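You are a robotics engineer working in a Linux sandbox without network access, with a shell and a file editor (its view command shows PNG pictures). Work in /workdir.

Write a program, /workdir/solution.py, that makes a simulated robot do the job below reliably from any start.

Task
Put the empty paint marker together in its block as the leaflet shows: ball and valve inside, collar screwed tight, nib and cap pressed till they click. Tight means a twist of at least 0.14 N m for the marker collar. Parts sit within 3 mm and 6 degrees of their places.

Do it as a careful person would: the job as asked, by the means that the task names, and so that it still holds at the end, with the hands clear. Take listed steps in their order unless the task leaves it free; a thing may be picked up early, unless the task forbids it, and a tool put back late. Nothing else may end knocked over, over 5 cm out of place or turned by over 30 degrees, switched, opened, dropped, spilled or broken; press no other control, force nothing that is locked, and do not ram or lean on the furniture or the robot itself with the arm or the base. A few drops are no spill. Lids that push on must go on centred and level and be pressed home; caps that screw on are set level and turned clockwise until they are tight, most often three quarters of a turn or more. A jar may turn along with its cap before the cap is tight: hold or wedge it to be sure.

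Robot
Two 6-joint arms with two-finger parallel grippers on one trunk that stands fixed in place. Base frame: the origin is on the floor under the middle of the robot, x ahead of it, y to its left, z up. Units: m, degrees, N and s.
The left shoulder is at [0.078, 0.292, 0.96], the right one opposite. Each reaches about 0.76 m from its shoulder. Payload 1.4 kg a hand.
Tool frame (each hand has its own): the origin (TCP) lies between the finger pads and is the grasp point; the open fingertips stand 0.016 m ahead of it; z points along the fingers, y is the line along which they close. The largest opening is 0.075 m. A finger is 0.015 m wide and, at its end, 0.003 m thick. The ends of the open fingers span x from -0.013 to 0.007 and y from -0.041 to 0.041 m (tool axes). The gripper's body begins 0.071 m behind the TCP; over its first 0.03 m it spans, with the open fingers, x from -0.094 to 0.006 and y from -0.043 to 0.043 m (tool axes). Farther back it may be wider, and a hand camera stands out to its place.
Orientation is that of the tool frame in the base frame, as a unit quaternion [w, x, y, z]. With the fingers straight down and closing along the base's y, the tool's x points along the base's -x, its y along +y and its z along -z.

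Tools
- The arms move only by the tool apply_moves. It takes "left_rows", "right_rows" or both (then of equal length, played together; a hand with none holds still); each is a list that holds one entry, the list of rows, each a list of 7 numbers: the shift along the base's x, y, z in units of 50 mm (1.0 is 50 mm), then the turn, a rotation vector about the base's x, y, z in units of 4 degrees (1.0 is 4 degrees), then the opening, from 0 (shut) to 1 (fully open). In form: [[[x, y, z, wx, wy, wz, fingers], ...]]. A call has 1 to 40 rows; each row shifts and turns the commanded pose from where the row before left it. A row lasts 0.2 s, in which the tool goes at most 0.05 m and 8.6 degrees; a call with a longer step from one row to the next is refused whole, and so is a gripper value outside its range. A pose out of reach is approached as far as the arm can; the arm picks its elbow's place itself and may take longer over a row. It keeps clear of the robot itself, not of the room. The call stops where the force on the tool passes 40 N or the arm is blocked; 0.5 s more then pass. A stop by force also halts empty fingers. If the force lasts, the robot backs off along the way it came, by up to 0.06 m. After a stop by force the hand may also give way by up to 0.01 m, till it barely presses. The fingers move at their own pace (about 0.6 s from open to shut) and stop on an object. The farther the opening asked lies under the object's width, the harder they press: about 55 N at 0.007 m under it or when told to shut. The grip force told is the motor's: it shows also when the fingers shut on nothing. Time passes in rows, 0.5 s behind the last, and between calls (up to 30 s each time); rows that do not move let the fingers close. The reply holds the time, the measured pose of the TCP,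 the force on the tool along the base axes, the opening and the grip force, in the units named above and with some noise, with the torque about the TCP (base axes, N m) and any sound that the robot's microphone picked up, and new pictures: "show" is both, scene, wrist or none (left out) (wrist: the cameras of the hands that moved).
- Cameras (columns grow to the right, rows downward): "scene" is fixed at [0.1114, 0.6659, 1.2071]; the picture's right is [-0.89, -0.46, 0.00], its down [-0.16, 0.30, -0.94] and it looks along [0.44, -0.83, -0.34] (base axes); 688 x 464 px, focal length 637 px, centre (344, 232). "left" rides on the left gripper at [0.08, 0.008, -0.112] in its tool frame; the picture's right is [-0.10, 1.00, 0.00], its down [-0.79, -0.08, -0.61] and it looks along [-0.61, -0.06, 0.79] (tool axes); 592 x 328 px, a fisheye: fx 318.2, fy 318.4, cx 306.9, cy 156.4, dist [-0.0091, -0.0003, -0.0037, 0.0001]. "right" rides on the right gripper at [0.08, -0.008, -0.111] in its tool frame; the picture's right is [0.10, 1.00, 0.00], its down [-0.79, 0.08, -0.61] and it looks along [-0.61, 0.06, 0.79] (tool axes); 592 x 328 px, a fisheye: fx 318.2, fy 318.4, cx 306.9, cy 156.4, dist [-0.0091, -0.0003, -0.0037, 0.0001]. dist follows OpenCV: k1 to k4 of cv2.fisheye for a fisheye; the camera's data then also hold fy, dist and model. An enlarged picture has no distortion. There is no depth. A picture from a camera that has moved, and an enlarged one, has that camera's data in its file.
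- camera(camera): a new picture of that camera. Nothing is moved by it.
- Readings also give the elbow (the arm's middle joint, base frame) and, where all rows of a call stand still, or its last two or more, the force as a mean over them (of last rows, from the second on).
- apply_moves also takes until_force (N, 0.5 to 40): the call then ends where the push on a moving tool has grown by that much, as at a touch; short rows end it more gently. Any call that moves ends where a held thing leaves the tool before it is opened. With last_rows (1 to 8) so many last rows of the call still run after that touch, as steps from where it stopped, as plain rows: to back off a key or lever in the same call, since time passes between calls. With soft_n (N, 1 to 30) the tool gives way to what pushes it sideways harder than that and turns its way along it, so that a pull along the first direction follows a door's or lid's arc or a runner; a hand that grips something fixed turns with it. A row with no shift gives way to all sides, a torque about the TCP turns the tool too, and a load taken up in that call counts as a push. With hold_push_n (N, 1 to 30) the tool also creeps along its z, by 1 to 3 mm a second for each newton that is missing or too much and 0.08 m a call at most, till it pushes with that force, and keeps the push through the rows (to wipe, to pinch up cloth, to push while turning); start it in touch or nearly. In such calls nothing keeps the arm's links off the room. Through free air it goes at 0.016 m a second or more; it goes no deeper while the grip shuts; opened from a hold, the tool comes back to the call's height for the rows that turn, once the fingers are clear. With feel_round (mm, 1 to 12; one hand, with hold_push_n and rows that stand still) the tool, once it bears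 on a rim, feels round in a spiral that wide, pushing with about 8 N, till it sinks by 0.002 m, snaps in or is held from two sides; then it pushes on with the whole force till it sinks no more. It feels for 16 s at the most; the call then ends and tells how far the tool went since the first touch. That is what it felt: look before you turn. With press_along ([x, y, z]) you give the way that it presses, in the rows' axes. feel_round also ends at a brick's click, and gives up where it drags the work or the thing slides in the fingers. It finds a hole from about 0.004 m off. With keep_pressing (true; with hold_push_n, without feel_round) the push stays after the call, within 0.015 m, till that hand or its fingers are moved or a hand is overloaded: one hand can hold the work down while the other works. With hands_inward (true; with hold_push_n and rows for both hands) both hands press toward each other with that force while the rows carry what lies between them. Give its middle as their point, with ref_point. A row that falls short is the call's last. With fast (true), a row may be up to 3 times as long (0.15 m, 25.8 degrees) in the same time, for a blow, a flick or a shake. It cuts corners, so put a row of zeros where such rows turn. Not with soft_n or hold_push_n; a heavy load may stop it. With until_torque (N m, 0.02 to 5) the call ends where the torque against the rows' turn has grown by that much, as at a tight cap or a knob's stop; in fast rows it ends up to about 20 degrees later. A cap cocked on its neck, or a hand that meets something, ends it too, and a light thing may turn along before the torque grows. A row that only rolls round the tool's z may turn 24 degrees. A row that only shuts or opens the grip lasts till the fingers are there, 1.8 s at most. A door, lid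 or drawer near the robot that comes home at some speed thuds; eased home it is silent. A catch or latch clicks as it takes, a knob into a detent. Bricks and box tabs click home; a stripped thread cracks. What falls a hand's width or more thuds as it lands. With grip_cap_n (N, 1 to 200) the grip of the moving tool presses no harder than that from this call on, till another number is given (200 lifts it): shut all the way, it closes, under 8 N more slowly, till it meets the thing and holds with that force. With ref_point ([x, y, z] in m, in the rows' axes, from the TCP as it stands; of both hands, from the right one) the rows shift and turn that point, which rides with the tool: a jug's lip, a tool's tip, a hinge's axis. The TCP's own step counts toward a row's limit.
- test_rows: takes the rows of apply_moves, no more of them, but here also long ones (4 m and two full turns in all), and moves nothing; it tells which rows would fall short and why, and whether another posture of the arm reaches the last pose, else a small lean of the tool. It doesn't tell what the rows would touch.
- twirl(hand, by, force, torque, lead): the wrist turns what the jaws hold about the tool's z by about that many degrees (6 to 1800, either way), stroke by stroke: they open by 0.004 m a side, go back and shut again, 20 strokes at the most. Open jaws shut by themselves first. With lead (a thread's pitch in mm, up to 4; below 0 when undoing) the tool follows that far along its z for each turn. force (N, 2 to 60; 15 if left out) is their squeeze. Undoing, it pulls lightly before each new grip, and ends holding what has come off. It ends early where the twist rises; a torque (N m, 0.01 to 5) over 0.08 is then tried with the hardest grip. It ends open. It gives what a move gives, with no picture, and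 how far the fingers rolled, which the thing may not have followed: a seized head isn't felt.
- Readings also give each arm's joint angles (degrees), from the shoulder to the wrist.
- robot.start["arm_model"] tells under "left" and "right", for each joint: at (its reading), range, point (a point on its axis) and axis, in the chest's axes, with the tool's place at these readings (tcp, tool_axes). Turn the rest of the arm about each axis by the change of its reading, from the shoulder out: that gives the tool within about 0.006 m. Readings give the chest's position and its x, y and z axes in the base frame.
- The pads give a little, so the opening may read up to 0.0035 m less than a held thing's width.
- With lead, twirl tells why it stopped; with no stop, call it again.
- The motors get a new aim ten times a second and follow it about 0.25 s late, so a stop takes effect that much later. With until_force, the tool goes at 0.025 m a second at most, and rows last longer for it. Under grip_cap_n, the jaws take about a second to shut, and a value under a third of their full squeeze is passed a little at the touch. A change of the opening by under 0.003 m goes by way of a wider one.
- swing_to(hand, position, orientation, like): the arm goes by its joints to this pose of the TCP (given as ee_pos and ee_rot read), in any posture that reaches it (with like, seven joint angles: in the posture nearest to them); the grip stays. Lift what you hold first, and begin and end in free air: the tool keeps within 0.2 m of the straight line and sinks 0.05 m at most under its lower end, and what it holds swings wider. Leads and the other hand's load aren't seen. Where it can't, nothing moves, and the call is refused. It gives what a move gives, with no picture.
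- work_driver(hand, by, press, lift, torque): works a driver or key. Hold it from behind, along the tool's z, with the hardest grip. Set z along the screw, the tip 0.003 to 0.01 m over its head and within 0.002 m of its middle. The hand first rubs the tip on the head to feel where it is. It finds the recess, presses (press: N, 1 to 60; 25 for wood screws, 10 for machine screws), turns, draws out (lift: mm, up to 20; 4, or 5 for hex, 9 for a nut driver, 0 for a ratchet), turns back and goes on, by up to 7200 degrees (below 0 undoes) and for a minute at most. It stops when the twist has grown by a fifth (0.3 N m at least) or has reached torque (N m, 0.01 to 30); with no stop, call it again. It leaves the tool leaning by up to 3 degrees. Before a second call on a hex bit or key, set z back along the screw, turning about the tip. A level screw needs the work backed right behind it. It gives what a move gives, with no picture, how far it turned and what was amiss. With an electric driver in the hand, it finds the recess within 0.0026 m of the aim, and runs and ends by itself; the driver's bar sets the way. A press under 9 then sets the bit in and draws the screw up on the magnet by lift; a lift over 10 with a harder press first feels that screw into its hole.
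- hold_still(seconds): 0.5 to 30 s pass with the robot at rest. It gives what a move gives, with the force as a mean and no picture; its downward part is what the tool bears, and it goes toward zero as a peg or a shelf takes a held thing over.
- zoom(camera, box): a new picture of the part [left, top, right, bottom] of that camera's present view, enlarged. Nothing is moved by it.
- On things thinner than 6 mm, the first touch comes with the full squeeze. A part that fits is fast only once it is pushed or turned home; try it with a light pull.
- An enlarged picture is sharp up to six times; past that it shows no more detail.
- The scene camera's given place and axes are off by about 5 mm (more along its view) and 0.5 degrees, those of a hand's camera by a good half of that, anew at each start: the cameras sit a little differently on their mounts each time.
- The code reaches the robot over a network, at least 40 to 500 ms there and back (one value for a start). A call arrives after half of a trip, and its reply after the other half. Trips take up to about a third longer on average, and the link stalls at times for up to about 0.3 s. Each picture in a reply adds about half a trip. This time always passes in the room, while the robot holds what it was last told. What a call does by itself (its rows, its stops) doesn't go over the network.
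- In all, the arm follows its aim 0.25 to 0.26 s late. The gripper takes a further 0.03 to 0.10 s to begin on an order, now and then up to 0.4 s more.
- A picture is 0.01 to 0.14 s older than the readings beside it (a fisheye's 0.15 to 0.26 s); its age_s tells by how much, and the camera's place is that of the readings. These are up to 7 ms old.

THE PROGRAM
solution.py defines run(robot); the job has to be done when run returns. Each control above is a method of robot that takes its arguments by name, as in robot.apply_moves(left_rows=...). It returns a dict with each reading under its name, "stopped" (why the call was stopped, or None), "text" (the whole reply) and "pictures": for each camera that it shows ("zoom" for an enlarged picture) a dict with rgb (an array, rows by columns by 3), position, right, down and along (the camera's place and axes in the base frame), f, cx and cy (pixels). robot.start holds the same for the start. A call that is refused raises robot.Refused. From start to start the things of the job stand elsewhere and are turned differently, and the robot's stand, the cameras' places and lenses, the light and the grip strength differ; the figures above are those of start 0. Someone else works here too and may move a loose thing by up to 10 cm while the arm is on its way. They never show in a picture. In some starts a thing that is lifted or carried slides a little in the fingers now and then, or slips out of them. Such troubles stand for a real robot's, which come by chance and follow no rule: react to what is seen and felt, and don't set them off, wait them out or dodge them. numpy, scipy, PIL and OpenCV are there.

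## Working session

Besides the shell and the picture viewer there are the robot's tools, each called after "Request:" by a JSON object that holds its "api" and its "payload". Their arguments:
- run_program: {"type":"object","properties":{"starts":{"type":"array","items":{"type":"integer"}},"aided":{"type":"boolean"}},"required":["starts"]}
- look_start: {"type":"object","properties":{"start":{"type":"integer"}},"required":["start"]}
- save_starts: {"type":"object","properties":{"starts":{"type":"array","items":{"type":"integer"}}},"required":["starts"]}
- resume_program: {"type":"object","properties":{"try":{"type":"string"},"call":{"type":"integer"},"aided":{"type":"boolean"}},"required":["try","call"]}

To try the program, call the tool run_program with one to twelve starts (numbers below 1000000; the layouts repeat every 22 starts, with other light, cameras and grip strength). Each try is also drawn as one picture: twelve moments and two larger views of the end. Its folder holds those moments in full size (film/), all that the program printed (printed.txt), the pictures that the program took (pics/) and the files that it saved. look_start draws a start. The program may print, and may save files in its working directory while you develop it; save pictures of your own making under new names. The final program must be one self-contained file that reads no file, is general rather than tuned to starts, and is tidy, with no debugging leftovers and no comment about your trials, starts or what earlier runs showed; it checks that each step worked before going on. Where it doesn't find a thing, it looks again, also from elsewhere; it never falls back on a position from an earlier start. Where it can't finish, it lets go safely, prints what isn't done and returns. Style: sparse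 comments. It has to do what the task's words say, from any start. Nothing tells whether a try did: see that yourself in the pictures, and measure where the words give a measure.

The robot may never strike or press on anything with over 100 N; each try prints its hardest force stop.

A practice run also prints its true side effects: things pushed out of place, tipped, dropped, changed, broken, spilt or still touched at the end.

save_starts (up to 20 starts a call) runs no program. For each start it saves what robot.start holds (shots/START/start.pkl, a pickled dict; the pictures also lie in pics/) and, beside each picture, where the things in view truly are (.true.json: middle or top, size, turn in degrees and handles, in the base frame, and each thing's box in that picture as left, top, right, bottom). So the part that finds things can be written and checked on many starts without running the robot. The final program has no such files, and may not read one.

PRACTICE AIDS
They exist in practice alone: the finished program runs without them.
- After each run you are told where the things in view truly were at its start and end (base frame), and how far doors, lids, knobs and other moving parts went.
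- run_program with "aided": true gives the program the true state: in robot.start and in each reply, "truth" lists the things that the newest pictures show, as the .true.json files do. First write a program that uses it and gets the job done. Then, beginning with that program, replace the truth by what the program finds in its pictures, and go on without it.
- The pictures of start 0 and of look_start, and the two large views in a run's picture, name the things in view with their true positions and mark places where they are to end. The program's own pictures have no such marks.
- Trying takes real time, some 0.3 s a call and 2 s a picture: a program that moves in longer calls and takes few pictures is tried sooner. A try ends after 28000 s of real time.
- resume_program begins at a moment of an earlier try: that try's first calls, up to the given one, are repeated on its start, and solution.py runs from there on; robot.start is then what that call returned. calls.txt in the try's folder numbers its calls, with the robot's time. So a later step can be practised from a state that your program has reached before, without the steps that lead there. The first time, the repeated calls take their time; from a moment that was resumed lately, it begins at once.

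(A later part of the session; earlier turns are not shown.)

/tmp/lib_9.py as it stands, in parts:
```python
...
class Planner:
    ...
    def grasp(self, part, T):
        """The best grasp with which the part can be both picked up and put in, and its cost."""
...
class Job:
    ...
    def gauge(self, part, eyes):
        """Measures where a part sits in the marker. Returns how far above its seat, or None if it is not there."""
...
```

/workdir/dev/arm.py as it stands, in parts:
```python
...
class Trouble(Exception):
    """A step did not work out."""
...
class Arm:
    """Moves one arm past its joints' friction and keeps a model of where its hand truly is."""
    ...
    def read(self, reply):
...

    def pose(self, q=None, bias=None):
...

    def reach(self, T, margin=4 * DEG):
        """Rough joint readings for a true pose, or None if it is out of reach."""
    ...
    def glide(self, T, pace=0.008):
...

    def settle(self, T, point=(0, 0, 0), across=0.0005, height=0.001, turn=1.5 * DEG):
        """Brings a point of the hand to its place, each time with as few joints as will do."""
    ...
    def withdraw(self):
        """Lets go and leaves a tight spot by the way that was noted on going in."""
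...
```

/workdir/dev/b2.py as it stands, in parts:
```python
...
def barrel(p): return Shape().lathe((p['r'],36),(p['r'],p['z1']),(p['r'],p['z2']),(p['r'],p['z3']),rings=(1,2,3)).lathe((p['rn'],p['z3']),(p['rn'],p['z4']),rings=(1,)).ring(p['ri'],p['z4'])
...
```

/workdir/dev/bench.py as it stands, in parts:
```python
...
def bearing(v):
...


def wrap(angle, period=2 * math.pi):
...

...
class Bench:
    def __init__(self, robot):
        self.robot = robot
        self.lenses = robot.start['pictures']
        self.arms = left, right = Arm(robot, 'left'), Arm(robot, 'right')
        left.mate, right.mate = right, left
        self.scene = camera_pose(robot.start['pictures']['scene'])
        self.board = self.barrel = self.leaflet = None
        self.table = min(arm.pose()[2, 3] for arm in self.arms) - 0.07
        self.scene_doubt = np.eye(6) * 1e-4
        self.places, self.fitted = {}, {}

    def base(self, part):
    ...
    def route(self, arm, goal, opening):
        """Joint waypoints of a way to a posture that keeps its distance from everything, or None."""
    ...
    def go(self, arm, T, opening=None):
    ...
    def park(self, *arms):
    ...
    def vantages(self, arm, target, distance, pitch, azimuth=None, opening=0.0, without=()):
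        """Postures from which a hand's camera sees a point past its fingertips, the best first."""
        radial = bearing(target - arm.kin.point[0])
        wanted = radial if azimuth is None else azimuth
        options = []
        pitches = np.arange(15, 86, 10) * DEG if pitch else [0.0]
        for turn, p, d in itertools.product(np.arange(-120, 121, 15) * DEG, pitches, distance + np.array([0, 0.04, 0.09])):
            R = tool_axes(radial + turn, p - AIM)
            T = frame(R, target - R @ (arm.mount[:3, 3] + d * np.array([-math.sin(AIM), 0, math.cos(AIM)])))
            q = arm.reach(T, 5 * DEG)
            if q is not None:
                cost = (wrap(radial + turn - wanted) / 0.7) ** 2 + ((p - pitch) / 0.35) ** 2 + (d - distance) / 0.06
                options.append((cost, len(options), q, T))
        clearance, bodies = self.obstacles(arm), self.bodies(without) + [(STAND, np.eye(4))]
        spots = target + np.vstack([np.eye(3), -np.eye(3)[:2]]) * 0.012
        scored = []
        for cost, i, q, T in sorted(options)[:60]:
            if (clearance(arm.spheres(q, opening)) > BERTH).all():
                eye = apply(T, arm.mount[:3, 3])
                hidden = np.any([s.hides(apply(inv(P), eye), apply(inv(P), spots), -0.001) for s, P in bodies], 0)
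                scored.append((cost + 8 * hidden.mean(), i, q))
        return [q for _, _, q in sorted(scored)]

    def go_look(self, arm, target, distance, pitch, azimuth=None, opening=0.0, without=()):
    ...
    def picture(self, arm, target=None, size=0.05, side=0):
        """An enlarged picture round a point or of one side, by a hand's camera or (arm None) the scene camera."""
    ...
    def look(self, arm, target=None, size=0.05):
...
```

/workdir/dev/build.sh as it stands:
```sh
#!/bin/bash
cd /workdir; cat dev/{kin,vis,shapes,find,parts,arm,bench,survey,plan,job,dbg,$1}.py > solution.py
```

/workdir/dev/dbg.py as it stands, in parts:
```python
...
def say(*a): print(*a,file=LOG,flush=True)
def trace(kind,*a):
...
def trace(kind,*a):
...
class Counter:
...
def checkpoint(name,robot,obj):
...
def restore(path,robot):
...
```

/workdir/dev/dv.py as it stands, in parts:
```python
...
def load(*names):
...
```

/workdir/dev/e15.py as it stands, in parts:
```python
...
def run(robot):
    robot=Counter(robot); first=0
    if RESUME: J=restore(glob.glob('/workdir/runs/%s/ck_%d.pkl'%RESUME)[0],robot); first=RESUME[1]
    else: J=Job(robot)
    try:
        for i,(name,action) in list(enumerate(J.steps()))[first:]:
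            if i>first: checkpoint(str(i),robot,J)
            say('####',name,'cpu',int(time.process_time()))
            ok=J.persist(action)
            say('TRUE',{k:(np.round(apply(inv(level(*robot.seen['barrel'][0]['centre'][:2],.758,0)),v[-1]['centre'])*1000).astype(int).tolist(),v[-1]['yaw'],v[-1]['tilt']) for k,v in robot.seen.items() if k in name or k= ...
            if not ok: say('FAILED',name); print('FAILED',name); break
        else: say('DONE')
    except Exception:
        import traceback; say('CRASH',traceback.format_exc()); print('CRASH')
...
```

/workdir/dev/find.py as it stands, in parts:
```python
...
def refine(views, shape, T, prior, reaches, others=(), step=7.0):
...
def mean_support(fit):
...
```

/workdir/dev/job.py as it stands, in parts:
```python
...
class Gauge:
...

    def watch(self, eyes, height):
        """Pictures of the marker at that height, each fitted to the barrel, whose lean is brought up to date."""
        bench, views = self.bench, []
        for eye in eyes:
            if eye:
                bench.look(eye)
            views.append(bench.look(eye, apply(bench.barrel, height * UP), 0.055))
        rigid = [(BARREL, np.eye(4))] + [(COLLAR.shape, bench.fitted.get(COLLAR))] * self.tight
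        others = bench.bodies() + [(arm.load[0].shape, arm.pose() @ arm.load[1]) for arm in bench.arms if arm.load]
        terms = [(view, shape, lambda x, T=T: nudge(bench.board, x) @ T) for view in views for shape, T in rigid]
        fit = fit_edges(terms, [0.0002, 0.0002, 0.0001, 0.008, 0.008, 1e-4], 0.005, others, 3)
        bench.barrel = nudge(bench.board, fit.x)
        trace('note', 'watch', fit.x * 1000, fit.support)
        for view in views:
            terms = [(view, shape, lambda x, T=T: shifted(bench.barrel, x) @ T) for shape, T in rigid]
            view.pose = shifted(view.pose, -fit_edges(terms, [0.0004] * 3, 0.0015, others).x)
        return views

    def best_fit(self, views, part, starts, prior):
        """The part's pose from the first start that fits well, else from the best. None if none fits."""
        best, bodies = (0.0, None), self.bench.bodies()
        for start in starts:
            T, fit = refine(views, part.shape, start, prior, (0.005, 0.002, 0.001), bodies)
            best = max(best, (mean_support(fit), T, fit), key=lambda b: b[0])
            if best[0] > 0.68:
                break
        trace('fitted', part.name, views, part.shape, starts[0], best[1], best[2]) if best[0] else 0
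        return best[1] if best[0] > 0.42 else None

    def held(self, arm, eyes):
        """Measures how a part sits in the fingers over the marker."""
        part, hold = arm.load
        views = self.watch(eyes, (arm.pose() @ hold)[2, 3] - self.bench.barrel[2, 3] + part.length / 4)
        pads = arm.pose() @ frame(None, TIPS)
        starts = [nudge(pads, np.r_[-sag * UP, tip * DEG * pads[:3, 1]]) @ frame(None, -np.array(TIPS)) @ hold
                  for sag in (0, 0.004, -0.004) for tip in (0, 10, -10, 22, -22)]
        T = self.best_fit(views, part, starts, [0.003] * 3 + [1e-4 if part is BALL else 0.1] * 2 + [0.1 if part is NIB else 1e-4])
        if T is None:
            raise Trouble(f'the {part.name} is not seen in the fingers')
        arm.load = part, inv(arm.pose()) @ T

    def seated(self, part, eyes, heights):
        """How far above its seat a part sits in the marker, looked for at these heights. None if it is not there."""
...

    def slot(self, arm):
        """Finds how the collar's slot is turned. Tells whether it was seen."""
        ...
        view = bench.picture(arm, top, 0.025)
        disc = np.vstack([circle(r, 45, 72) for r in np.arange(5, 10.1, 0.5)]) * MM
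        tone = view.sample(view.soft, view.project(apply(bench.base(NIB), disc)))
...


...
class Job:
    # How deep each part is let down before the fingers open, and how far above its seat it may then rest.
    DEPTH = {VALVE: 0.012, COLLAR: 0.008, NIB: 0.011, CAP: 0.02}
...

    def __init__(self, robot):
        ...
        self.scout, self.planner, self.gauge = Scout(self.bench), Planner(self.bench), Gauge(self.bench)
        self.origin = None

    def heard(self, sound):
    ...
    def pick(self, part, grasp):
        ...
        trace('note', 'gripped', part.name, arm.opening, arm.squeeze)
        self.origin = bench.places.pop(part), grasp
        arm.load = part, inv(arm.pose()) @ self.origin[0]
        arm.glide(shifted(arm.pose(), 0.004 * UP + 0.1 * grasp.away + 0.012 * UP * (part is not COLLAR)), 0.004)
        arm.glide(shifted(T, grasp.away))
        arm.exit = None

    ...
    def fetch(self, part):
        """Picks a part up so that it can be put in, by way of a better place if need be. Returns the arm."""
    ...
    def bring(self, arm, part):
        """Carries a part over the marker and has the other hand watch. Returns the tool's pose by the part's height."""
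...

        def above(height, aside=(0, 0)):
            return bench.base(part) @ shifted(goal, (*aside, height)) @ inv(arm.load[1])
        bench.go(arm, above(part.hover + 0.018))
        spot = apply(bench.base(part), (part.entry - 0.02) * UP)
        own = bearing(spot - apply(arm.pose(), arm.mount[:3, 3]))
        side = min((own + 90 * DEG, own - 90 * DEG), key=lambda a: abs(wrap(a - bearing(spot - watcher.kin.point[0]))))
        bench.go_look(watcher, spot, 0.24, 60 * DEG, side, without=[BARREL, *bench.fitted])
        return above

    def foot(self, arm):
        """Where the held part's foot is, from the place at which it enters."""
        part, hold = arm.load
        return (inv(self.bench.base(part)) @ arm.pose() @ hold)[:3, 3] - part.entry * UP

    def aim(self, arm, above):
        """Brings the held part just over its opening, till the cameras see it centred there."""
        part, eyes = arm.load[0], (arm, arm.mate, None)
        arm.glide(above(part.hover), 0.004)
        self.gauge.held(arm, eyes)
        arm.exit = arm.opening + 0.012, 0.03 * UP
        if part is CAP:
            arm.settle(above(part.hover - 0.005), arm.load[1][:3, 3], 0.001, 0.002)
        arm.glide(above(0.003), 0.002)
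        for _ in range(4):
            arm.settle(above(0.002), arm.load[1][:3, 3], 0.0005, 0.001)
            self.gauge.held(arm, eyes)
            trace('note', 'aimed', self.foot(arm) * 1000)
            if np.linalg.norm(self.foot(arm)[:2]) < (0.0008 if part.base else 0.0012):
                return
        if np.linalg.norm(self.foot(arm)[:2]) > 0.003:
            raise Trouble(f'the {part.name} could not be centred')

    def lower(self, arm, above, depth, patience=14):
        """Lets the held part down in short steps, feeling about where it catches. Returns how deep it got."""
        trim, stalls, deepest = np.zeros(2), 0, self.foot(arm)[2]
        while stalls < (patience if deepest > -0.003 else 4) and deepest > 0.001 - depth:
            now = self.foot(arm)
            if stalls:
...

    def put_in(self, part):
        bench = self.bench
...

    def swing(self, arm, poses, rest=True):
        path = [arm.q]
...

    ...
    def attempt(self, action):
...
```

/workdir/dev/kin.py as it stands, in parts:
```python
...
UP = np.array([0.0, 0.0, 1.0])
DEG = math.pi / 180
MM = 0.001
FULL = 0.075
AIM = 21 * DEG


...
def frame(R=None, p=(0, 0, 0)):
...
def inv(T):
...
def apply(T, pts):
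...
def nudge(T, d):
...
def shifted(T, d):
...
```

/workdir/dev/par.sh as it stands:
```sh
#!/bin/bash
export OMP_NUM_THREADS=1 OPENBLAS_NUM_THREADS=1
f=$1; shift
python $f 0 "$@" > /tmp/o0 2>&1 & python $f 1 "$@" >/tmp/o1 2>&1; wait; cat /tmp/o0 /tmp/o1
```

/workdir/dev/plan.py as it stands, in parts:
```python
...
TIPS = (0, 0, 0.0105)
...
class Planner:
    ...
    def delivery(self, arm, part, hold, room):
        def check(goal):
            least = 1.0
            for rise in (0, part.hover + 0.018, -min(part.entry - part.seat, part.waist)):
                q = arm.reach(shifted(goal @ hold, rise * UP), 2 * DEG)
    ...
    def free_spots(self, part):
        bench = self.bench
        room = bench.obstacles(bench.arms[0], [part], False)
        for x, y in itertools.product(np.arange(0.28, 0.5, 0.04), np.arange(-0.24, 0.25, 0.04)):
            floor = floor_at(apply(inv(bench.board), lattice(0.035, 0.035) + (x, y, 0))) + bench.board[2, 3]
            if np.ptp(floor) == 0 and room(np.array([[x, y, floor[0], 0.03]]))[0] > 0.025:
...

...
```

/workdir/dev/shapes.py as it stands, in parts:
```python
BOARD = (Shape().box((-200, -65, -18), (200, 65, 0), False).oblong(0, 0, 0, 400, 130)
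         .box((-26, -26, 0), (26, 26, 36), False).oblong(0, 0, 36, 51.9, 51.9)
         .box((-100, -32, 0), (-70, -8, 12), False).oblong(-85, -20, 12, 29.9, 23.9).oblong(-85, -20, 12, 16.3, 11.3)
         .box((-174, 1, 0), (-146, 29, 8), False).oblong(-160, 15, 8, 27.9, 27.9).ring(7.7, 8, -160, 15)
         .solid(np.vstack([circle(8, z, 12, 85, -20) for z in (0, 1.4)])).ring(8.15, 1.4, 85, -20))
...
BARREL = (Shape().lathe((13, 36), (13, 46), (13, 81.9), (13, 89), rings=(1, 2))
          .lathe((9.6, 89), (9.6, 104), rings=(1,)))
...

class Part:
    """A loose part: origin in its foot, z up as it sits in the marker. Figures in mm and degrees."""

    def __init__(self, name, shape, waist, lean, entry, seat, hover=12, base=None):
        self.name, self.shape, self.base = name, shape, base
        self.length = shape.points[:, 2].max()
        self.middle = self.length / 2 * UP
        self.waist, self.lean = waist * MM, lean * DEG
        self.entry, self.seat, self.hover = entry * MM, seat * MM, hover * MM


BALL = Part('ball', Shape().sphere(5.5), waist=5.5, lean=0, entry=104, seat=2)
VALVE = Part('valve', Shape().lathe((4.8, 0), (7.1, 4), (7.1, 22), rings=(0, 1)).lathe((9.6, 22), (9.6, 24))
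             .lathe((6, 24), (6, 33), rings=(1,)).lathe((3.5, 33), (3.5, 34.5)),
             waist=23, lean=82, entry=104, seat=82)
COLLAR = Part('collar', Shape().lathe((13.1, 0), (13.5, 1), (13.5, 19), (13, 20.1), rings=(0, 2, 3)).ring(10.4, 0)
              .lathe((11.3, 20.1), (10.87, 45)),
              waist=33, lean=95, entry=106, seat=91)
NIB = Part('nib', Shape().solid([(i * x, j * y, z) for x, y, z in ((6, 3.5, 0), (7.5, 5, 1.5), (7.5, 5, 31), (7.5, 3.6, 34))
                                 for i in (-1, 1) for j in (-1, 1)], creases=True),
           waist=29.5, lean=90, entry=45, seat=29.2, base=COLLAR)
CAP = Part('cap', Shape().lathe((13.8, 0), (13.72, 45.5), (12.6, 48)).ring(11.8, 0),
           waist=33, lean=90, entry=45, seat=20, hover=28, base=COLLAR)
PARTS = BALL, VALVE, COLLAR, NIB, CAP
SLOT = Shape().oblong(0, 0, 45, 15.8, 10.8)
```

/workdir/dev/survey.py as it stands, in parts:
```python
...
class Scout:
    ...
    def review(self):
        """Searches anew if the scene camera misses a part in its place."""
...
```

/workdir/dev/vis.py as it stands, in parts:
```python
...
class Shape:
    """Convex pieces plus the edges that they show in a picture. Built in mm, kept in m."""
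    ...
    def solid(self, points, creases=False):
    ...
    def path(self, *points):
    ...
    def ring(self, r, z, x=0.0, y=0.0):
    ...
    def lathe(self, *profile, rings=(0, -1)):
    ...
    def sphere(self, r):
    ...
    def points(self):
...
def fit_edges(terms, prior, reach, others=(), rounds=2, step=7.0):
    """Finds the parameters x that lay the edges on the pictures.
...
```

```bash
cd /workdir && cat > dev/t17.py <<'E'
exec(open('/workdir/dev/t5.py').read())
Arm.shunned=[]
for s in range(int(sys.argv[1]),22,2):
    b=restore(f'/tmp/w/ck_L{s}.pkl',None); out=[]
    for a in b.arms:
        V=b.vantages(a,apply(b.barrel,.008*UP),.28,0.0,without=[BOARD,BARREL])
        out.append((a.name,len(V),V and (V[0]/DEG).round(), V and bool(b.route(a,V[0],0))))
    print(s,out)
E
dev/par.sh dev/t17.py
cat > dev/e16.py <<'E'
import glob
RESUME=('027_start16',1)
def run(robot):
    robot=Counter(robot); Arm.shunned=[]
    J=restore(glob.glob('/workdir/runs/%s/ck_%d.pkl'%RESUME)[0],robot); b=J.bench; out=[]
    def peek():
        for a in b.arms:
            b.park(a.mate); t=apply(b.barrel,.008*UP)
            if b.go_look(a,t,.28,0.0,without=[BOARD,BARREL,BALL]):
                b.look(a); say('off',apply(inv(b.barrel),(a.pose()@a.mount)[:3,3])*1000)
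                out.append(b.look(a,t,.035))
    peek()
    for p in PARTS[1:3]:
        a=b.arms[0]; b.park(a.mate); b.go_look(a,apply(b.barrel,.1*UP),.24,60*DEG,without=[BARREL])
        say(p.name,J.gauge.seated(p,[a,None],[0,.005,.01,.015,.02])); b.fitted.pop(p,0)
    J.put_in(BALL)
    peek()
    checkpoint('peek',robot,(b,out))
E
dev/build.sh e16
```

```text
0 [('left', 1, array([  40.,   55.,   47.,   70.,  110., -107.]), True), ('right', 0, [], [])]
2 [('left', 0, [], []), ('right', 0, [], [])]
4 [('left', 1, array([  35.,   54.,   48.,   75.,  109., -111.]), True), ('right', 0, [], [])]
6 [('left', 13, array([15., 48., 57., 78., 70., 73.]), True), ('right', 4, array([ 31.,  51.,  52.,  70.,  71., 107.]), True)]
8 [('left', 9, array([13., 44., 65., 76., 68., 89.]), True), ('right', 4, array([ 30.,  49.,  57.,  66.,  69., 105.]), True)]
10 [('left', 4, array([ 33.,  51.,  53.,  69.,  71., 104.]), True), ('right', 14, array([14., 44., 64., 76., 73., 74.]), True)]
12 [('left', 4, array([ 31.,  48.,  58.,  66.,  68., 107.]), True), ('right', 12, array([13., 48., 59., 81., 71., 70.]), True)]
14 [('left', 7, array([12., 58., 40., 82., 69., 87.]), True), ('right', 0, [], [])]
16 [('left', 1, array([  47.,   55.,   45.,   76.,  110., -110.]), True), ('right', 4, array([ 19.,  51.,  51.,  70.,  69., 110.]), True)]
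18 [('left', 12, array([14., 48., 57., 79., 68., 78.]), True), ('right', 4, array([ 31.,  49.,  54.,  69.,  70., 105.]), True)]
20 [('left', 9, array([12., 55., 47., 76., 68., 86.]), True), ('right', 0, [], [])]
1 [('left', 4, array([ 15.,  48.,  55.,  71.,  68., 107.]), True), ('right', 2, array([  51.,   52.,   50.,   67.,  109., -108.]), True)]
3 [('left', 10, array([14., 43., 68., 73., 69., 86.]), True), ('right', 4, array([ 31.,  47.,  59.,  65.,  70., 110.]), True)]
5 [('left', 3, array([ 32.,  53.,  50.,  73.,  69., 108.]), True), ('right', 12, array([13., 46., 61., 80., 69., 74.]), True)]
7 [('left', 0, [], []), ('right', 1, array([  38.,   58.,   41.,   78.,  111., -107.]), True)]
9 [('left', 4, array([ 34.,  48.,  58.,  64.,  72., 108.]), True), ('right', 16, array([14., 42., 68., 73., 70., 72.]), True)]
11 [('left', 7, array([10., 56., 43., 81., 70., 89.]), True), ('right', 0, [], [])]
13 [('left', 14, array([15., 52., 52., 81., 68., 73.]), True), ('right', 3, array([ 29.,  57.,  42.,  79.,  69., 102.]), True)]
15 [('left', 0, [], []), ('right', 3, array([  40.,   49.,   55.,   65.,  108., -106.]), True)]
17 [('left', 5, array([ 15.,  49.,  58.,  68.,  70., 108.]), True), ('right', 1, array([  51.,   57.,   40.,   75.,  110., -108.]), True)]
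19 [('left', 6, array([ 15.,  48.,  60.,  66.,  68., 103.]), True), ('right', 1, array([  51.,   55.,   47.,   70.,  109., -112.]), True)]
21 [('left', 14, array([15., 46., 61., 75., 70., 74.]), True), ('right', 4, array([ 30.,  49.,  55.,  68.,  70., 110.]), True)]
```

Request:
{"api": "resume_program", "payload": {"try": "027_start16", "call": 61}}

```text
start 16: the program crashed; ended at 168 s after 48 calls; force stops 0; side effects: jm barrel is still touched; jm ball is still touched; picture: runs/028_start16/film.png
truly, at the start (base frame, m): mixing ball middle [0.525, 0.108, 0.763], turned -113.0 degrees; marker valve middle [0.475, 0.222, 0.748], turned -167.0 degrees; marker collar middle [0.456, -0.051, 0.78], turned -29.0 degrees; felt nib middle [0.482, 0.044, 0.775], turned -90.0 degrees; jumbo marker cap middle [0.506, -0.236, 0.754], turned -11.0 degrees; empty marker barrel middle [0.51, -0.01, 0.81], turned -90.0 degrees; marker filling board middle [0.51, -0.01, 0.767], turned -90.0 degrees
truly, at the end (base frame, m): marker valve middle [0.475, 0.222, 0.748], turned -167.0 degrees; marker collar middle [0.456, -0.051, 0.78], turned -29.0 degrees; felt nib middle [0.482, 0.044, 0.775], turned -90.0 degrees; jumbo marker cap middle [0.505, -0.236, 0.753], turned -11.0 degrees; empty marker barrel middle [0.51, -0.011, 0.81], turned -90.0 degrees; marker filling board middle [0.51, -0.01, 0.767], turned -90.0 degrees; paint marker leaflet middle [0.703, 0.102, 0.873], turned -86.0 degrees
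Traceback (most recent call last):
  File "solution.py", line 2026, in run
    J.put_in(BALL)
    ~~~~~~~~^^^^^^
  File "solution.py", line 1811, in put_in
    self.aim(arm, above)
    ~~~~~~~~^^^^^^^^^^^^
  File "solution.py", line 1776, in aim
    arm.glide(above(0.003), 0.002)
    ~~~~~~~~~^^^^^^^^^^^^^^^^^^^^^
  File "solution.py", line 902, in glide
    self.follow(self.line(T, pace))
    ~~~~~~~~~~~^^^^^^^^^^^^^^^^^^^^
  File "solution.py", line 872, in follow
    self.send(aims + aims[-1:] * 2 + [path[-1] + self.lead(0)] * rest)
    ~~~~~~~~~^^^^^^^^^^^^^^^^^^^^^^^^^^^^^^^^^^^^^^^^^^^^^^^^^^^^^^^^^
  File "solution.py", line 859, in send
    raise Trouble(f'the {self.name} arm was stopped: {reply["stopped"]}')
<run_path>.Trouble: the left arm was stopped: stopped in row 23 (left hand): the arm was blocked (hand on something outside); the commanded pose is now the measured one
```

```bash
cd /workdir && ls -d runs/028*; cut -c1-160 runs/028*/log.txt | grep -v ^reg
```

```text
runs/028_start16
off [ -1.14   0.07 287.32]
off [ -2.55  -0.44 291.4 ]
watch [-0.15  0.01  0.43  1.78  2.7  -0.  ] [0.84 0.76]
fit 1 valve [-0.54 -0.07 -3.46 -2.42  0.42  0.01] [0.4  0.28] [101.  46.]
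valve None
watch [-0.14  0.04  0.41  1.97  2.6  -0.  ] [0.81 0.77]
fit 2 collar [-0.03 -0.75  6.04  0.86 -0.85  0.  ] [0.15 0.27] [224. 150.]
collar None
review nib 0.8213926134354087
review cap 0.8835811789441678
review collar 0.8142632177625542
review valve 0.7281089946719692
review ball 0.7757973808627037
inspect ball 2 [array([1.47, 0.72, 1.  ])]
cost 2.675099439373705
pick ball left [-0.57 -0.   -0.82  0.02] (0.010461762756102777, 0.026461762756102777, array([-0.02, -0.  ,  0.06]))
fit 3 recheck [ 0.24  0.1  -0.03  0.    0.    0.  ] 0.8025750496737625 0
fit 4 recheck [ 0.18 -0.1  -0.    0.    0.    0.  ] 0.8541840960081157 0
gripped ball 0.0097 14.6
watch [ 0.    0.01  0.41  0.62 -1.48 -0.  ] [0.8  0.74 0.83]
fit 5 ball [  1.03  -0.82  -0.21 -10.9  -18.98  -0.04] [0.82 0.93 0.  ] [12.  2.  0.]
REPLY 167.9 ['stopped in row 23 (left hand): the arm was blocked (hand on something outside); the commanded pose is now the measured one']
```

```bash
cd /workdir && python - <<'E'
import re,glob,numpy as np
for s in (0,5,10,16):
    L=open(f'runs/027_start{s}/log.txt').read().split('\n'); out={}
    for l,n in zip(L,L[1:]):
        m=re.match(r'fit \d+ (valve|collar|nib|cap) \[.*?\] \[(.*?)\] \[(.*?)\]',l)
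        if m:
            a,c=(np.array(m[i].split(),float) for i in (2,3)); out.setdefault(m[1]+('_seat' if n.startswith('seated') else ''),[]).append(round(float(a@c/(c.sum()+10)),2))
    print(s,{k:(min(v),max(v)) for k,v in out.items()})
    print(' watch min',min(min(map(float,re.findall(r'\[(.*?)\]',l)[1].split())) for l in L if l.startswith('watch')))
E
sed -n '/screw the collar/,/put the nib/p' runs/027_start16/log.txt | grep -E "^(watch|seated|end|idle|twist|settled)" | cut -c1-110
```

```text
0 {'valve': (0.68, 0.7), 'valve_seat': (0.67, 0.67), 'collar': (0.74, 0.74), 'collar_seat': (0.66, 0.81), 'nib': (0.69, 0.7), 'nib_seat': (0.66, 0.82), 'cap': (0.56, 0.85), 'cap_seat': (0.59, 0.82)}
 watch min 0.0
5 {'valve': (0.68, 0.71), 'valve_seat': (0.77, 0.77), 'collar': (0.67, 0.7), 'collar_seat': (0.78, 0.78)}
 watch min 0.31
10 {'valve': (0.67, 0.69), 'valve_seat': (0.72, 0.72), 'collar': (0.71, 0.72), 'collar_seat': (0.72, 0.81), 'nib': (0.71, 0.72), 'nib_seat': (0.65, 0.72), 'cap': (0.63, 0.63), 'cap_seat': (0.44, 0.8)}
 watch min 0.0
16 {'valve': (0.68, 0.69), 'valve_seat': (0.65, 0.65), 'collar': (0.75, 0.79), 'collar_seat': (0.5, 0.8), 'nib': (0.77, 0.79), 'nib_seat': (0.66, 0.77), 'cap': (0.82, 0.84), 'cap_seat': (0.65, 0.86)}
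 watch min 0.0
twist cost 3.4461381760490886
watch [ -0.18   0.16  -0.1  -10.45 -26.58  -0.  ] [0.6]
seated collar 10.145314934754317 [[13.74 -0.1 ]
idle [0.1  0.06 0.06 0.1  0.07 0.07 0.09 0.09 0.11 0.1  0.07]
watch [-0.08  0.16  0.   -5.16 -7.25 -0.  ] [0.48]
seated collar 10.050046894254233 [[13.08  0.16]
end 0.05
watch [ -0.15   0.12  -0.13 -16.55 -27.94   0.  ] [0.58]
seated collar 8.716312259601775 [[21.72  0.  ]
end 0.06
watch [ -0.12   0.25   0.01 -21.27 -11.59  -0.  ] [0.53]
seated collar 8.666816875334632 [[20.84  0.23]
end 0.1
watch [ -0.08   0.23   0.01 -29.92 -10.89   0.  ] [0.47]
seated collar 8.004998736517138 [[25.21  0.25]
end 0.09
watch [ 0.    0.03  0.05 -1.34  3.66 -0.  ] [0.36]
seated collar 5.558963884020968 [[ -8.59  -2.65]
end 0.04
watch [-0.01 -0.02 -0.    2.95 -2.65 -0.  ] [0.35]
seated collar 5.697039240973728 [[ -9.56  -0.65]
end 0.05
watch [ -0.22   0.32  -0.07 -17.42 -24.46   0.  ] [0.59]
seated collar 5.459605382711702 [[ 5.2  -0.23]
end 0.08
watch [ 0.06  0.08  0.08 -8.66 10.83  0.  ] [0.39]
seated collar 3.139272543261393 [[ -0.08  -1.07]
end 0.08
watch [ -0.     0.09  -0.01 -11.3   -0.67   0.  ] [0.35]
seated collar 3.9279537912411957 [[ -2.88  -1.36]
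end 0.07
watch [ -0.19   0.35   0.03 -19.62 -16.05   0.  ] [0.49]
seated collar 3.790487229526768 [[ 5.7  -0.08]
end 0.22
watch [ 0.05 -0.02  0.   -6.66  3.85  0.  ] [0.35]
seated collar 2.522289684608076 [[-10.72  -1.41]
twist 0.18999999999999997 -0.23
twist 0.214 -0.29
twist 0.37600000000000006 -0.41
```

```bash
cd /workdir && grep -B2 -A1 -E "^fit [0-9]+ cap" runs/027_start10/log.txt | grep -E "^(fit|seated|aimed)" | cut -c1-120; ls runs/028_start16/pics | head -8; rm dev/m1.png; python dev/show.py 028_start16 500 0 1 3
```

```text
fit 39 cap [ 0.51 -0.61  0.76 -0.58  0.08  0.  ] [0.87 0.38 0.55] [108.  60.  55.]
fit 40 cap [-0.57  0.58 -0.63  0.49  0.31 -0.21] [0.85 0.43 0.6 ] [108.  80.  55.]
aimed [-0.27  0.13  1.76]
fit 41 cap [-0.64 -0.11  0.78 -2.54  2.54  0.  ] [0.15 0.74 0.52] [159. 144. 103.]
seated cap 0.7798477083702654 [[-62.9    0.53]
fit 42 cap [ 0.36  0.61 -0.58 -0.24  0.39  0.  ] [0.79 0.8 ] [149. 107.]
seated cap 0.4171417727392296 [[-7.89 -0.68]
fit 43 cap [ 0.34  0.22 -0.97 -0.23  0.18 -0.  ] [0.85 0.8 ] [149. 107.]
seated cap -0.9730570543654421 [[-5.14 -0.4 ]
074_zoom.json
074_zoom.png
077_zoom.json
077_zoom.png
078_zoom.json
078_zoom.png
083_zoom.json
083_zoom.png
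```

View /workdir/dev/m1.png

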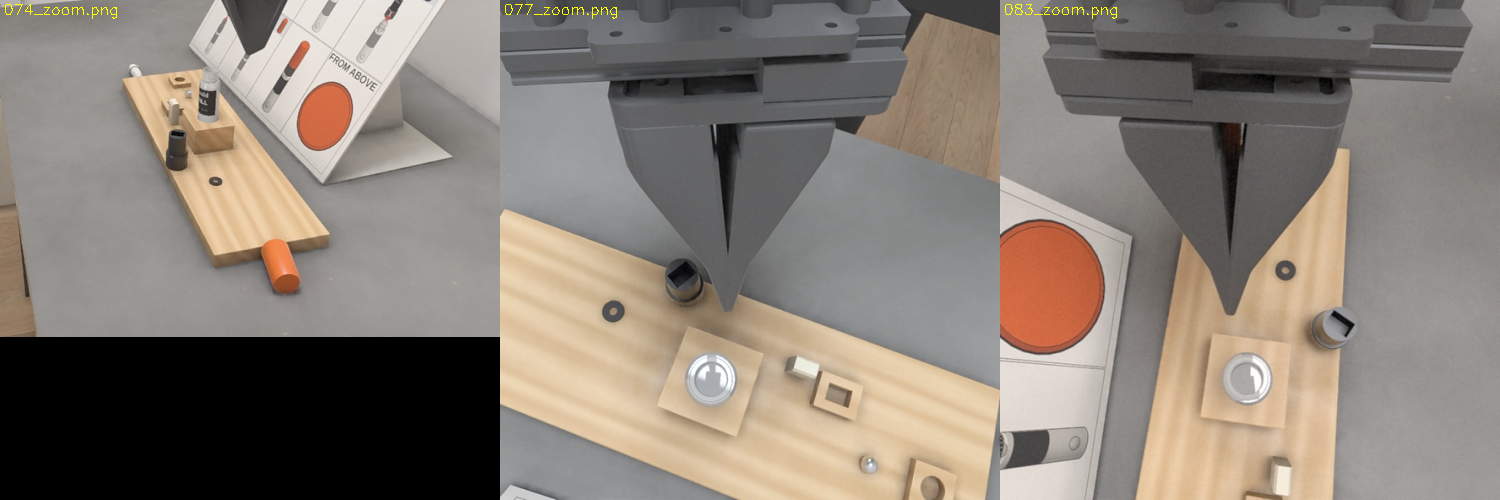

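```bash
cd /workdir && grep -B8 -E "^fit 41 cap" runs/027_start10/log.txt | cut -c1-150; rm dev/m1.png; python dev/show.py 027_start10 500 f40 f41
```

```text
lower 0 [  0.12   0.29 -10.33] [0. 0.] [-0.9  0.  -0.2]
lower 0 [ -0.5    1.12 -14.37] [0. 0.] [-0.3  1.7 -0.2]
lower 0 [ -0.05   1.35 -18.24] [0. 0.] [-1.3  0.9 -0.4]
lower 0 [  1.17  -1.04 -17.11] [0. 0.] [0.2 0.2 1. ]
lower 1 [ -1.22   0.8  -22.96] [-0.82  0.73] [-1.9  1.3 -1. ]
reg left [0.] [0.] [0. 0. 0. 0. 0. 0.]
reg left [0.] [0.] [0. 0. 0. 0. 0. 0.]
watch [-0.23  0.15 -0.24 -2.84  6.73  0.  ] [0.   0.28 0.59 0.53 0.21 0.24]
fit 41 cap [-0.64 -0.11  0.78 -2.54  2.54  0.  ] [0.15 0.74 0.52] [159. 144. 103.]
```

View /workdir/dev/m1.png

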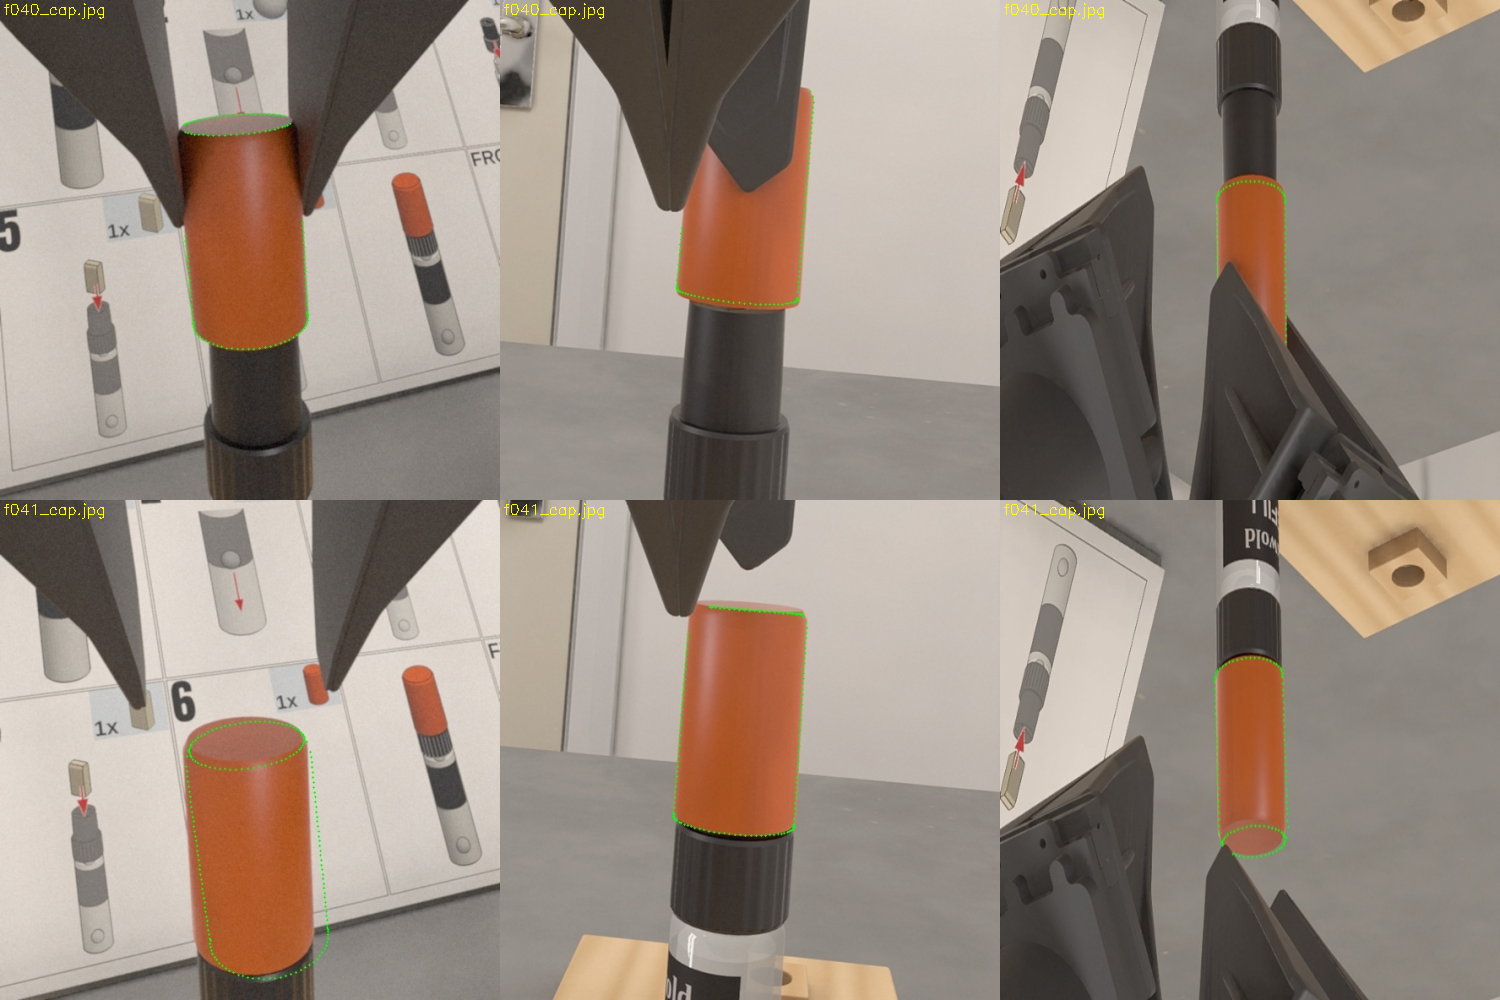

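```bash
cd /workdir && cp dev/job.py /tmp/job_old.py && python - <<'E'
def sub(p,*pairs):
    s=open(p).read()
    for a,b in pairs:
        assert s.count(a)==1,(p,a,s.count(a))
        s=s.replace(a,b)
    open(p,'w').write(s)
open('dev/ed.py','w').write('''def sub(p,*pairs):
    s=open(p).read()
    for a,b in pairs:
        assert s.count(a)==1,(p,a,s.count(a))
        s=s.replace(a,b)
    open(p,'w').write(s)
def between(p,a,b,new):
    s=open(p).read(); assert s.count(a)==1,(a,s.count(a)); i=s.index(a); j=s.index(b,i+1) if b else len(s)
    open(p,'w').write(s[:i]+new+s[j:])
''')
import sys; sys.path.insert(0,'dev'); from ed import *
between('dev/job.py','    def watch(','    def slot(','''    def watch(self, eyes, height):
        """Pictures of the marker at that height, each fitted to the barrel, whose lean is brought up to date."""
        bench, views = self.bench, []
        for eye in eyes:
            known = bool(eye) and bench.look(eye).known
            views.append(bench.look(eye, apply(bench.barrel, height * UP), 0.055))
            views[-1].known |= known or not eye
        rigid = [(BARREL, np.eye(4))] + [(COLLAR.shape, bench.fitted.get(COLLAR))] * self.tight
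        others = bench.bodies() + [(arm.load[0].shape, arm.pose() @ arm.load[1]) for arm in bench.arms if arm.load]
        gripped = any(arm.jaw == 0 and arm.opening > 0.02 and not arm.load for arm in bench.arms)
        terms = [(view, shape, lambda x, T=T: nudge(bench.board, x) @ T)
                 for view in [v for v in views if v.known] or views for shape, T in rigid]
        fit = fit_edges(terms, [0.0002, 0.0002, 0.003 if gripped else 0.0001, 0.008, 0.008, 1e-4], 0.005, others, 3)
        bench.barrel = nudge(bench.board, fit.x)
        trace('note', 'watch', fit.x * 1000, fit.support, [v.known for v in views])
        for view in views:
            terms = [(view, shape, lambda x, T=T: shifted(bench.barrel, x) @ T) for shape, T in rigid]
            doubt = 0.0004 if view.known else 0.0015
            fit = fit_edges(terms, [doubt] * 3, 3.75 * doubt, others)
            view.pose = shifted(view.pose, -fit.x)
            view.known |= mean_support(fit) > 0.45
        return [view for view in views if view.known] or views

    def best_fit(self, views, part, starts, prior, least):
        """The part's pose from the first start that fits well, else from the best. None if none fits."""
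        best, bodies = (0.0, None), self.bench.bodies()
        for start in starts:
            T, fit = refine(views, part.shape, start, prior, (0.005, 0.002, 0.001), bodies, 3.0 if part is BALL else 7.0)
            best = max(best, (mean_support(fit), T, fit), key=lambda b: b[0])
            if best[0] > 0.65:
                break
        trace('fitted', part.name, views, part.shape, starts[0], best[1], best[2]) if best[0] else 0
        return best[1] if best[0] > least else None

    def held(self, arm):
        """Measures how a part sits in the fingers over the marker."""
        part, hold = arm.load
        eyes, tips = (arm, arm.mate, None), (0, 10, -10, 22, -22)
        prior = [0.003] * 3 + [0.1, 0.1, 0.1 if part is NIB else 1e-4]
        if part is BALL:
            eyes, tips, prior = [arm], [0], [0.0003, 0.0003, 0.001] + [1e-4] * 3
        views = self.watch(eyes, (arm.pose() @ hold)[2, 3] - self.bench.barrel[2, 3] + part.length / 4)
        pads = arm.pose() @ frame(None, TIPS)
        starts = [nudge(pads, np.r_[-sag * UP, tip * DEG * pads[:3, 1]]) @ frame(None, -np.array(TIPS)) @ hold
                  for sag in (0, 0.004, -0.004) for tip in tips]
        T = self.best_fit(views, part, starts, prior, 0.42)
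        if T is None:
            raise Trouble(f'the {part.name} is not seen in the fingers')
        arm.load = part, inv(arm.pose()) @ T

    def seated(self, part, eyes, heights, least=0.42):
        """How far above its seat a part sits in the marker, looked for at these heights. None if it is not there."""
        bench = self.bench
        seat = inv(bench.barrel) @ bench.base(part) @ frame(None, part.seat * UP)
        views = self.watch(eyes, seat[2, 3] + heights[0] + 0.02)
        starts = [bench.barrel @ shifted(seat, height * UP) for height in heights]
        T = self.best_fit(views, part, starts, [0.0003, 0.0003, 0.003, 0.02, 0.02, 1e-4], least)
        if T is None:
            return None
        bench.fitted[part] = inv(bench.barrel) @ T
        trace('note', 'seated', part.name, (bench.fitted[part][2, 3] - seat[2, 3]) * 1000, bench.fitted[part][:2, 2:].ravel() * 1000)
        return bench.fitted[part][2, 3] - seat[2, 3]

    def face(self, height, distance, pitch):
        """Yields the hands that can look at the marker like that, the nearer first, each once it is there."""
        bench = self.bench
        spot = apply(bench.barrel, height * UP)
        for arm in sorted(bench.arms, key=lambda a: math.dist(a.kin.point[0], spot)):
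            bench.park(arm.mate)
            if bench.go_look(arm, spot, distance, pitch * DEG, without=[BOARD, BARREL, *bench.fitted]):
                yield arm

''')
between('dev/job.py','        bench = self.bench\n        bench.park(arm.mate)\n        top = apply','        disc = np','''        bench = self.bench
        self.watch([arm], 0.11)
        view = bench.picture(arm, apply(bench.base(NIB), NIB.entry * UP), 0.025)
''')
sub('dev/bench.py',("""        pitches = np.arange(15, 86, 10) * DEG if pitch else [0.0]
""","""        pitches, aim = (np.arange(15, 86, 10) * DEG, 21 * DEG) if pitch else ([0.0], 14 * DEG)
"""),("p - AIM","p - aim"),("[-math.sin(AIM), 0, math.cos(AIM)]","[-math.sin(aim), 0, math.cos(aim)]"))
sub('dev/kin.py',("AIM = 21 * DEG\n",""))
between('dev/shapes.py','class Part:','PARTS =','''class Part:
    """A loose part: origin in its foot, z up as it sits in the marker. Figures in mm and degrees.

    waist: where it is pinched; lean: its tilt when it lies; entry, seat: the height of its foot on its base as it
    enters and when home; depth: how far it is let down before the fingers open; rest: how high it may then stand.
    """

    def __init__(self, name, shape, waist, lean, entry, seat, depth, rest, leeway, hover=12, base=None):
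        self.name, self.shape, self.base, self.lean = name, shape, base, lean * DEG
        self.length = shape.points[:, 2].max()
        self.middle = self.length / 2 * UP
        self.waist, self.entry, self.seat, self.hover = waist * MM, entry * MM, seat * MM, hover * MM
        self.depth, self.rest, self.leeway = depth * MM, rest * MM, leeway * MM


BALL = Part('ball', Shape().sphere(5.5), waist=5.5, lean=0, entry=106.5, seat=2, depth=0, rest=0, leeway=2)
VALVE = Part('valve', Shape().lathe((4.8, 0), (7.1, 4), (7.1, 22), rings=(0, 1)).lathe((9.6, 22), (9.6, 24))
             .lathe((6, 24), (6, 33), rings=(1,)).lathe((3.5, 33), (3.5, 34.5)),
             waist=23, lean=82, entry=104, seat=82, depth=12, rest=2, leeway=1.2)
COLLAR = Part('collar', Shape().lathe((13.1, 0), (13.5, 1), (13.5, 19), (13, 20.1), rings=(0, 2, 3)).ring(10.4, 0)
              .lathe((11.3, 20.1), (10.87, 45)),
              waist=33, lean=95, entry=106, seat=91, depth=8, rest=9.5, leeway=1.2)
NIB = Part('nib', Shape().solid([(i * x, j * y, z) for x, y, z in ((6, 3.5, 0), (7.5, 5, 1.5), (7.5, 5, 31), (7.5, 3.6, 34))
                                 for i in (-1, 1) for j in (-1, 1)], creases=True),
           waist=29.5, lean=90, entry=45, seat=29.2, depth=11, rest=8, leeway=0.8, base=COLLAR)
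CAP = Part('cap', Shape().lathe((13.8, 0), (13.72, 45.5), (12.6, 48)).ring(11.8, 0),
           waist=33, lean=90, entry=45, seat=20, depth=20, rest=8, leeway=0.8, hover=28, base=COLLAR)
''')
sub('dev/plan.py',("-min(part.entry - part.seat, part.waist)):","-min(part.entry - part.seat, part.waist)):"))
between('dev/job.py','    # How deep each part','    def __init__(self, robot)','')
sub('dev/job.py',("        arm.glide(shifted(arm.pose(), 0.004 * UP + 0.1 * grasp.away + 0.012 * UP * (part is not COLLAR)), 0.004)\n","        arm.glide(shifted(arm.pose(), 0.1 * grasp.away + 0.01 * UP), 0.004)\n"))
between('dev/job.py','        def above(height','    def lower(','''        def above(height, aside=(0, 0)):
            T = bench.base(part) @ shifted(goal, (*aside, height)) @ inv(arm.load[1])
            if arm.reach(T, 0.0) is None:
                raise Trouble(f'the {part.name} has turned too far in the fingers')
            return T
        bench.go(arm, above(part.hover + 0.018))
        if part is not BALL:
            spot = apply(bench.base(part), (part.entry - 0.02) * UP)
            own = bearing(spot - apply(arm.pose(), arm.mount[:3, 3]))
            side = min((own + 90 * DEG, own - 90 * DEG), key=lambda a: abs(wrap(a - bearing(spot - watcher.kin.point[0]))))
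            bench.go_look(watcher, spot, 0.24, 60 * DEG, side, without=[BARREL, *bench.fitted])
        return above

    def foot(self, arm):
        """Where the held part's foot is, from the place at which it enters."""
        part, hold = arm.load
        return (inv(self.bench.base(part)) @ arm.pose() @ hold)[:3, 3] - part.entry * UP

    def aim(self, arm, above):
        """Brings the held part just over its opening, till the cameras see it centred there."""
        part = arm.load[0]
        arm.glide(above(part.hover), 0.004)
        self.gauge.held(arm)
        arm.exit = arm.opening + 0.012, 0.03 * UP
        if part is CAP:
            arm.settle(above(part.hover - 0.005), arm.load[1][:3, 3], 0.001, 0.002)
        arm.glide(above(0.003), 0.002)
        for _ in range(4):
            arm.settle(above(0.002), arm.load[1][:3, 3], max(0.0005, part.leeway / 2), max(0.001, part.leeway))
            self.gauge.held(arm)
            trace('note', 'aimed', self.foot(arm) * 1000)
            if np.linalg.norm(self.foot(arm)[:2]) < part.leeway:
                return
        if np.linalg.norm(self.foot(arm)[:2]) > 0.003:
            raise Trouble(f'the {part.name} could not be centred')

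''')
between('dev/job.py','    def put_in(','    def swing(','''    def confirm(self, part, eyes):
        """Looks whether a part that has left the fingers is in the marker. One that sticks out is noted as loose."""
        bench, gauge = self.bench, self.gauge
        if part is BALL:
            return any(map(gauge.ball, gauge.face(0.008, 0.25, 0)))
        heights = [0.007 * (part is COLLAR), *np.arange(0, part.entry - part.seat + 0.003, 0.005)]
        height = gauge.seated(part, eyes or [*itertools.islice(gauge.face(0.11, 0.24, 55), 1), None], heights, 0.5)
        if height is not None and height > part.rest:
            bench.places[part] = bench.barrel @ bench.fitted.pop(part)
        return part in bench.fitted

    def put_in(self, part):
        bench, gauge = self.bench, self.gauge
        if part in self.handled and part not in bench.places and self.confirm(part, None):
            return
        self.scout.review()
        if part is NIB and not any(map(gauge.slot, gauge.face(0.136, 0.21, 25))):
            raise Trouble('the slot in the collar is not seen')
        arm = self.fetch(part)
        above = self.bring(arm, part)
        arm.heard = arm.mate.heard = ''
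        for _ in range(3):
            self.aim(arm, above)
            if part is BALL or self.lower(arm, above, part.depth) > 0.004:
                break
        else:
            raise Trouble(f'the {part.name} catches on the rim')
        arm.withdraw()
        if not self.confirm(part, (arm, arm.mate, None)):
            raise Trouble(f'the {part.name} did not go in')

''')
sub('dev/job.py',("        self.origin = None\n","        self.origin, self.handled = None, set()\n"),("        self.origin = bench.places.pop(part), grasp\n","        self.handled.add(part)\n        self.origin = bench.places.pop(part), grasp\n"))
E
grep -n AIM dev/{kin,vis,shapes,find,parts,arm,bench,survey,plan,job}.py; sed -i 's/,.28,0.0/,.25,0.0/' dev/t17.py; dev/par.sh dev/t17.py | cut -c1-150
cat > dev/e16.py <<'E'
import glob
RESUME=('027_start16',1)
def run(robot):
    robot=Counter(robot); Arm.shunned=[]
    J=restore(glob.glob('/workdir/runs/%s/ck_%d.pkl'%RESUME)[0],robot); b=J.bench; out=[]; J.handled=set()
    def ball(g,a):
        b.look(a); say('off',apply(inv(b.barrel),(a.pose()@a.mount)[:3,3])*1000)
        out.append(b.look(a,apply(b.barrel,.008*UP),.035)); cv2.imwrite(f'peek{len(out)}.png',out[-1].rgb[...,::-1])
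    Gauge.ball=ball
    J.confirm(BALL,None)
    J.attempt(lambda:J.put_in(BALL))
    checkpoint('peek',robot,(b,out))
E
dev/build.sh e16
```

```text
0 [('left', 1, array([  40.,   56.,   48.,   71.,  104., -106.]), True), ('right', 0, [], [])]
2 [('left', 0, [], []), ('right', 0, [], [])]
4 [('left', 1, array([  34.,   55.,   48.,   75.,  102., -110.]), True), ('right', 0, [], [])]
6 [('left', 17, array([ 49.,  54.,  49.,  81., 102., -57.]), True), ('right', 4, array([  58.,   48.,   61.,   67.,  104., -107.]), True)]
8 [('left', 11, array([13., 45., 68., 73., 75., 89.]), True), ('right', 5, array([ 31.,  50.,  58.,  66.,  75., 104.]), True)]
10 [('left', 4, array([ 33.,  52.,  54.,  69.,  78., 104.]), True), ('right', 18, array([17., 54., 49., 81., 81., 61.]), True)]
12 [('left', 4, array([ 32.,  50.,  59.,  66.,  75., 107.]), True), ('right', 15, array([ 47.,  52.,  54.,  82., 103., -59.]), True)]
14 [('left', 7, array([12., 57., 44., 78., 76., 87.]), True), ('right', 0, [], [])]
16 [('left', 1, array([  47.,   56.,   46.,   77.,  104., -110.]), True), ('right', 4, array([ 19.,  52.,  52.,  70.,  76., 110.]), True)]
18 [('left', 16, array([ 48.,  44.,  66.,  72., 102., -66.]), True), ('right', 4, array([ 31.,  51.,  55.,  69.,  77., 104.]), True)]
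20 [('left', 9, array([12., 54., 50., 73., 75., 86.]), True), ('right', 0, [], [])]
1 [('left', 5, array([ 15.,  50.,  57.,  71.,  74., 106.]), True), ('right', 2, array([  51.,   53.,   51.,   67.,  102., -108.]), True)]
3 [('left', 12, array([15., 55., 50., 82., 76., 72.]), True), ('right', 4, array([ 31.,  48.,  60.,  65.,  76., 110.]), True)]
5 [('left', 4, array([ 32.,  54.,  51.,  72.,  76., 107.]), True), ('right', 15, array([13., 46., 65., 74., 75., 75.]), True)]
7 [('left', 0, [], []), ('right', 1, array([  38.,   59.,   41.,   78.,  104., -106.]), True)]
9 [('left', 4, array([ 34.,  50.,  59.,  65.,  78., 108.]), True), ('right', 18, array([16., 51., 55., 77., 78., 59.]), True)]
11 [('left', 7, array([10., 56., 47., 77., 77., 89.]), True), ('right', 0, [], [])]
13 [('left', 15, array([ 47.,  55.,  51.,  81., 101., -58.]), True), ('right', 3, array([ 29.,  58.,  43.,  79.,  75., 102.]), True)]
15 [('left', 0, [], []), ('right', 4, array([  39.,   50.,   56.,   65.,  102., -105.]), True)]
17 [('left', 5, array([ 15.,  50.,  59.,  68.,  77., 108.]), True), ('right', 1, array([  51.,   58.,   41.,   75.,  103., -108.]), True)]
19 [('left', 6, array([ 46.,  55.,  49.,  75., 104., -93.]), True), ('right', 1, array([  51.,   56.,   48.,   70.,  102., -112.]), True)]
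21 [('left', 18, array([ 48.,  56.,  46.,  81., 102., -55.]), True), ('right', 4, array([ 30.,  50.,  56.,  68.,  77., 110.]), True)]
```

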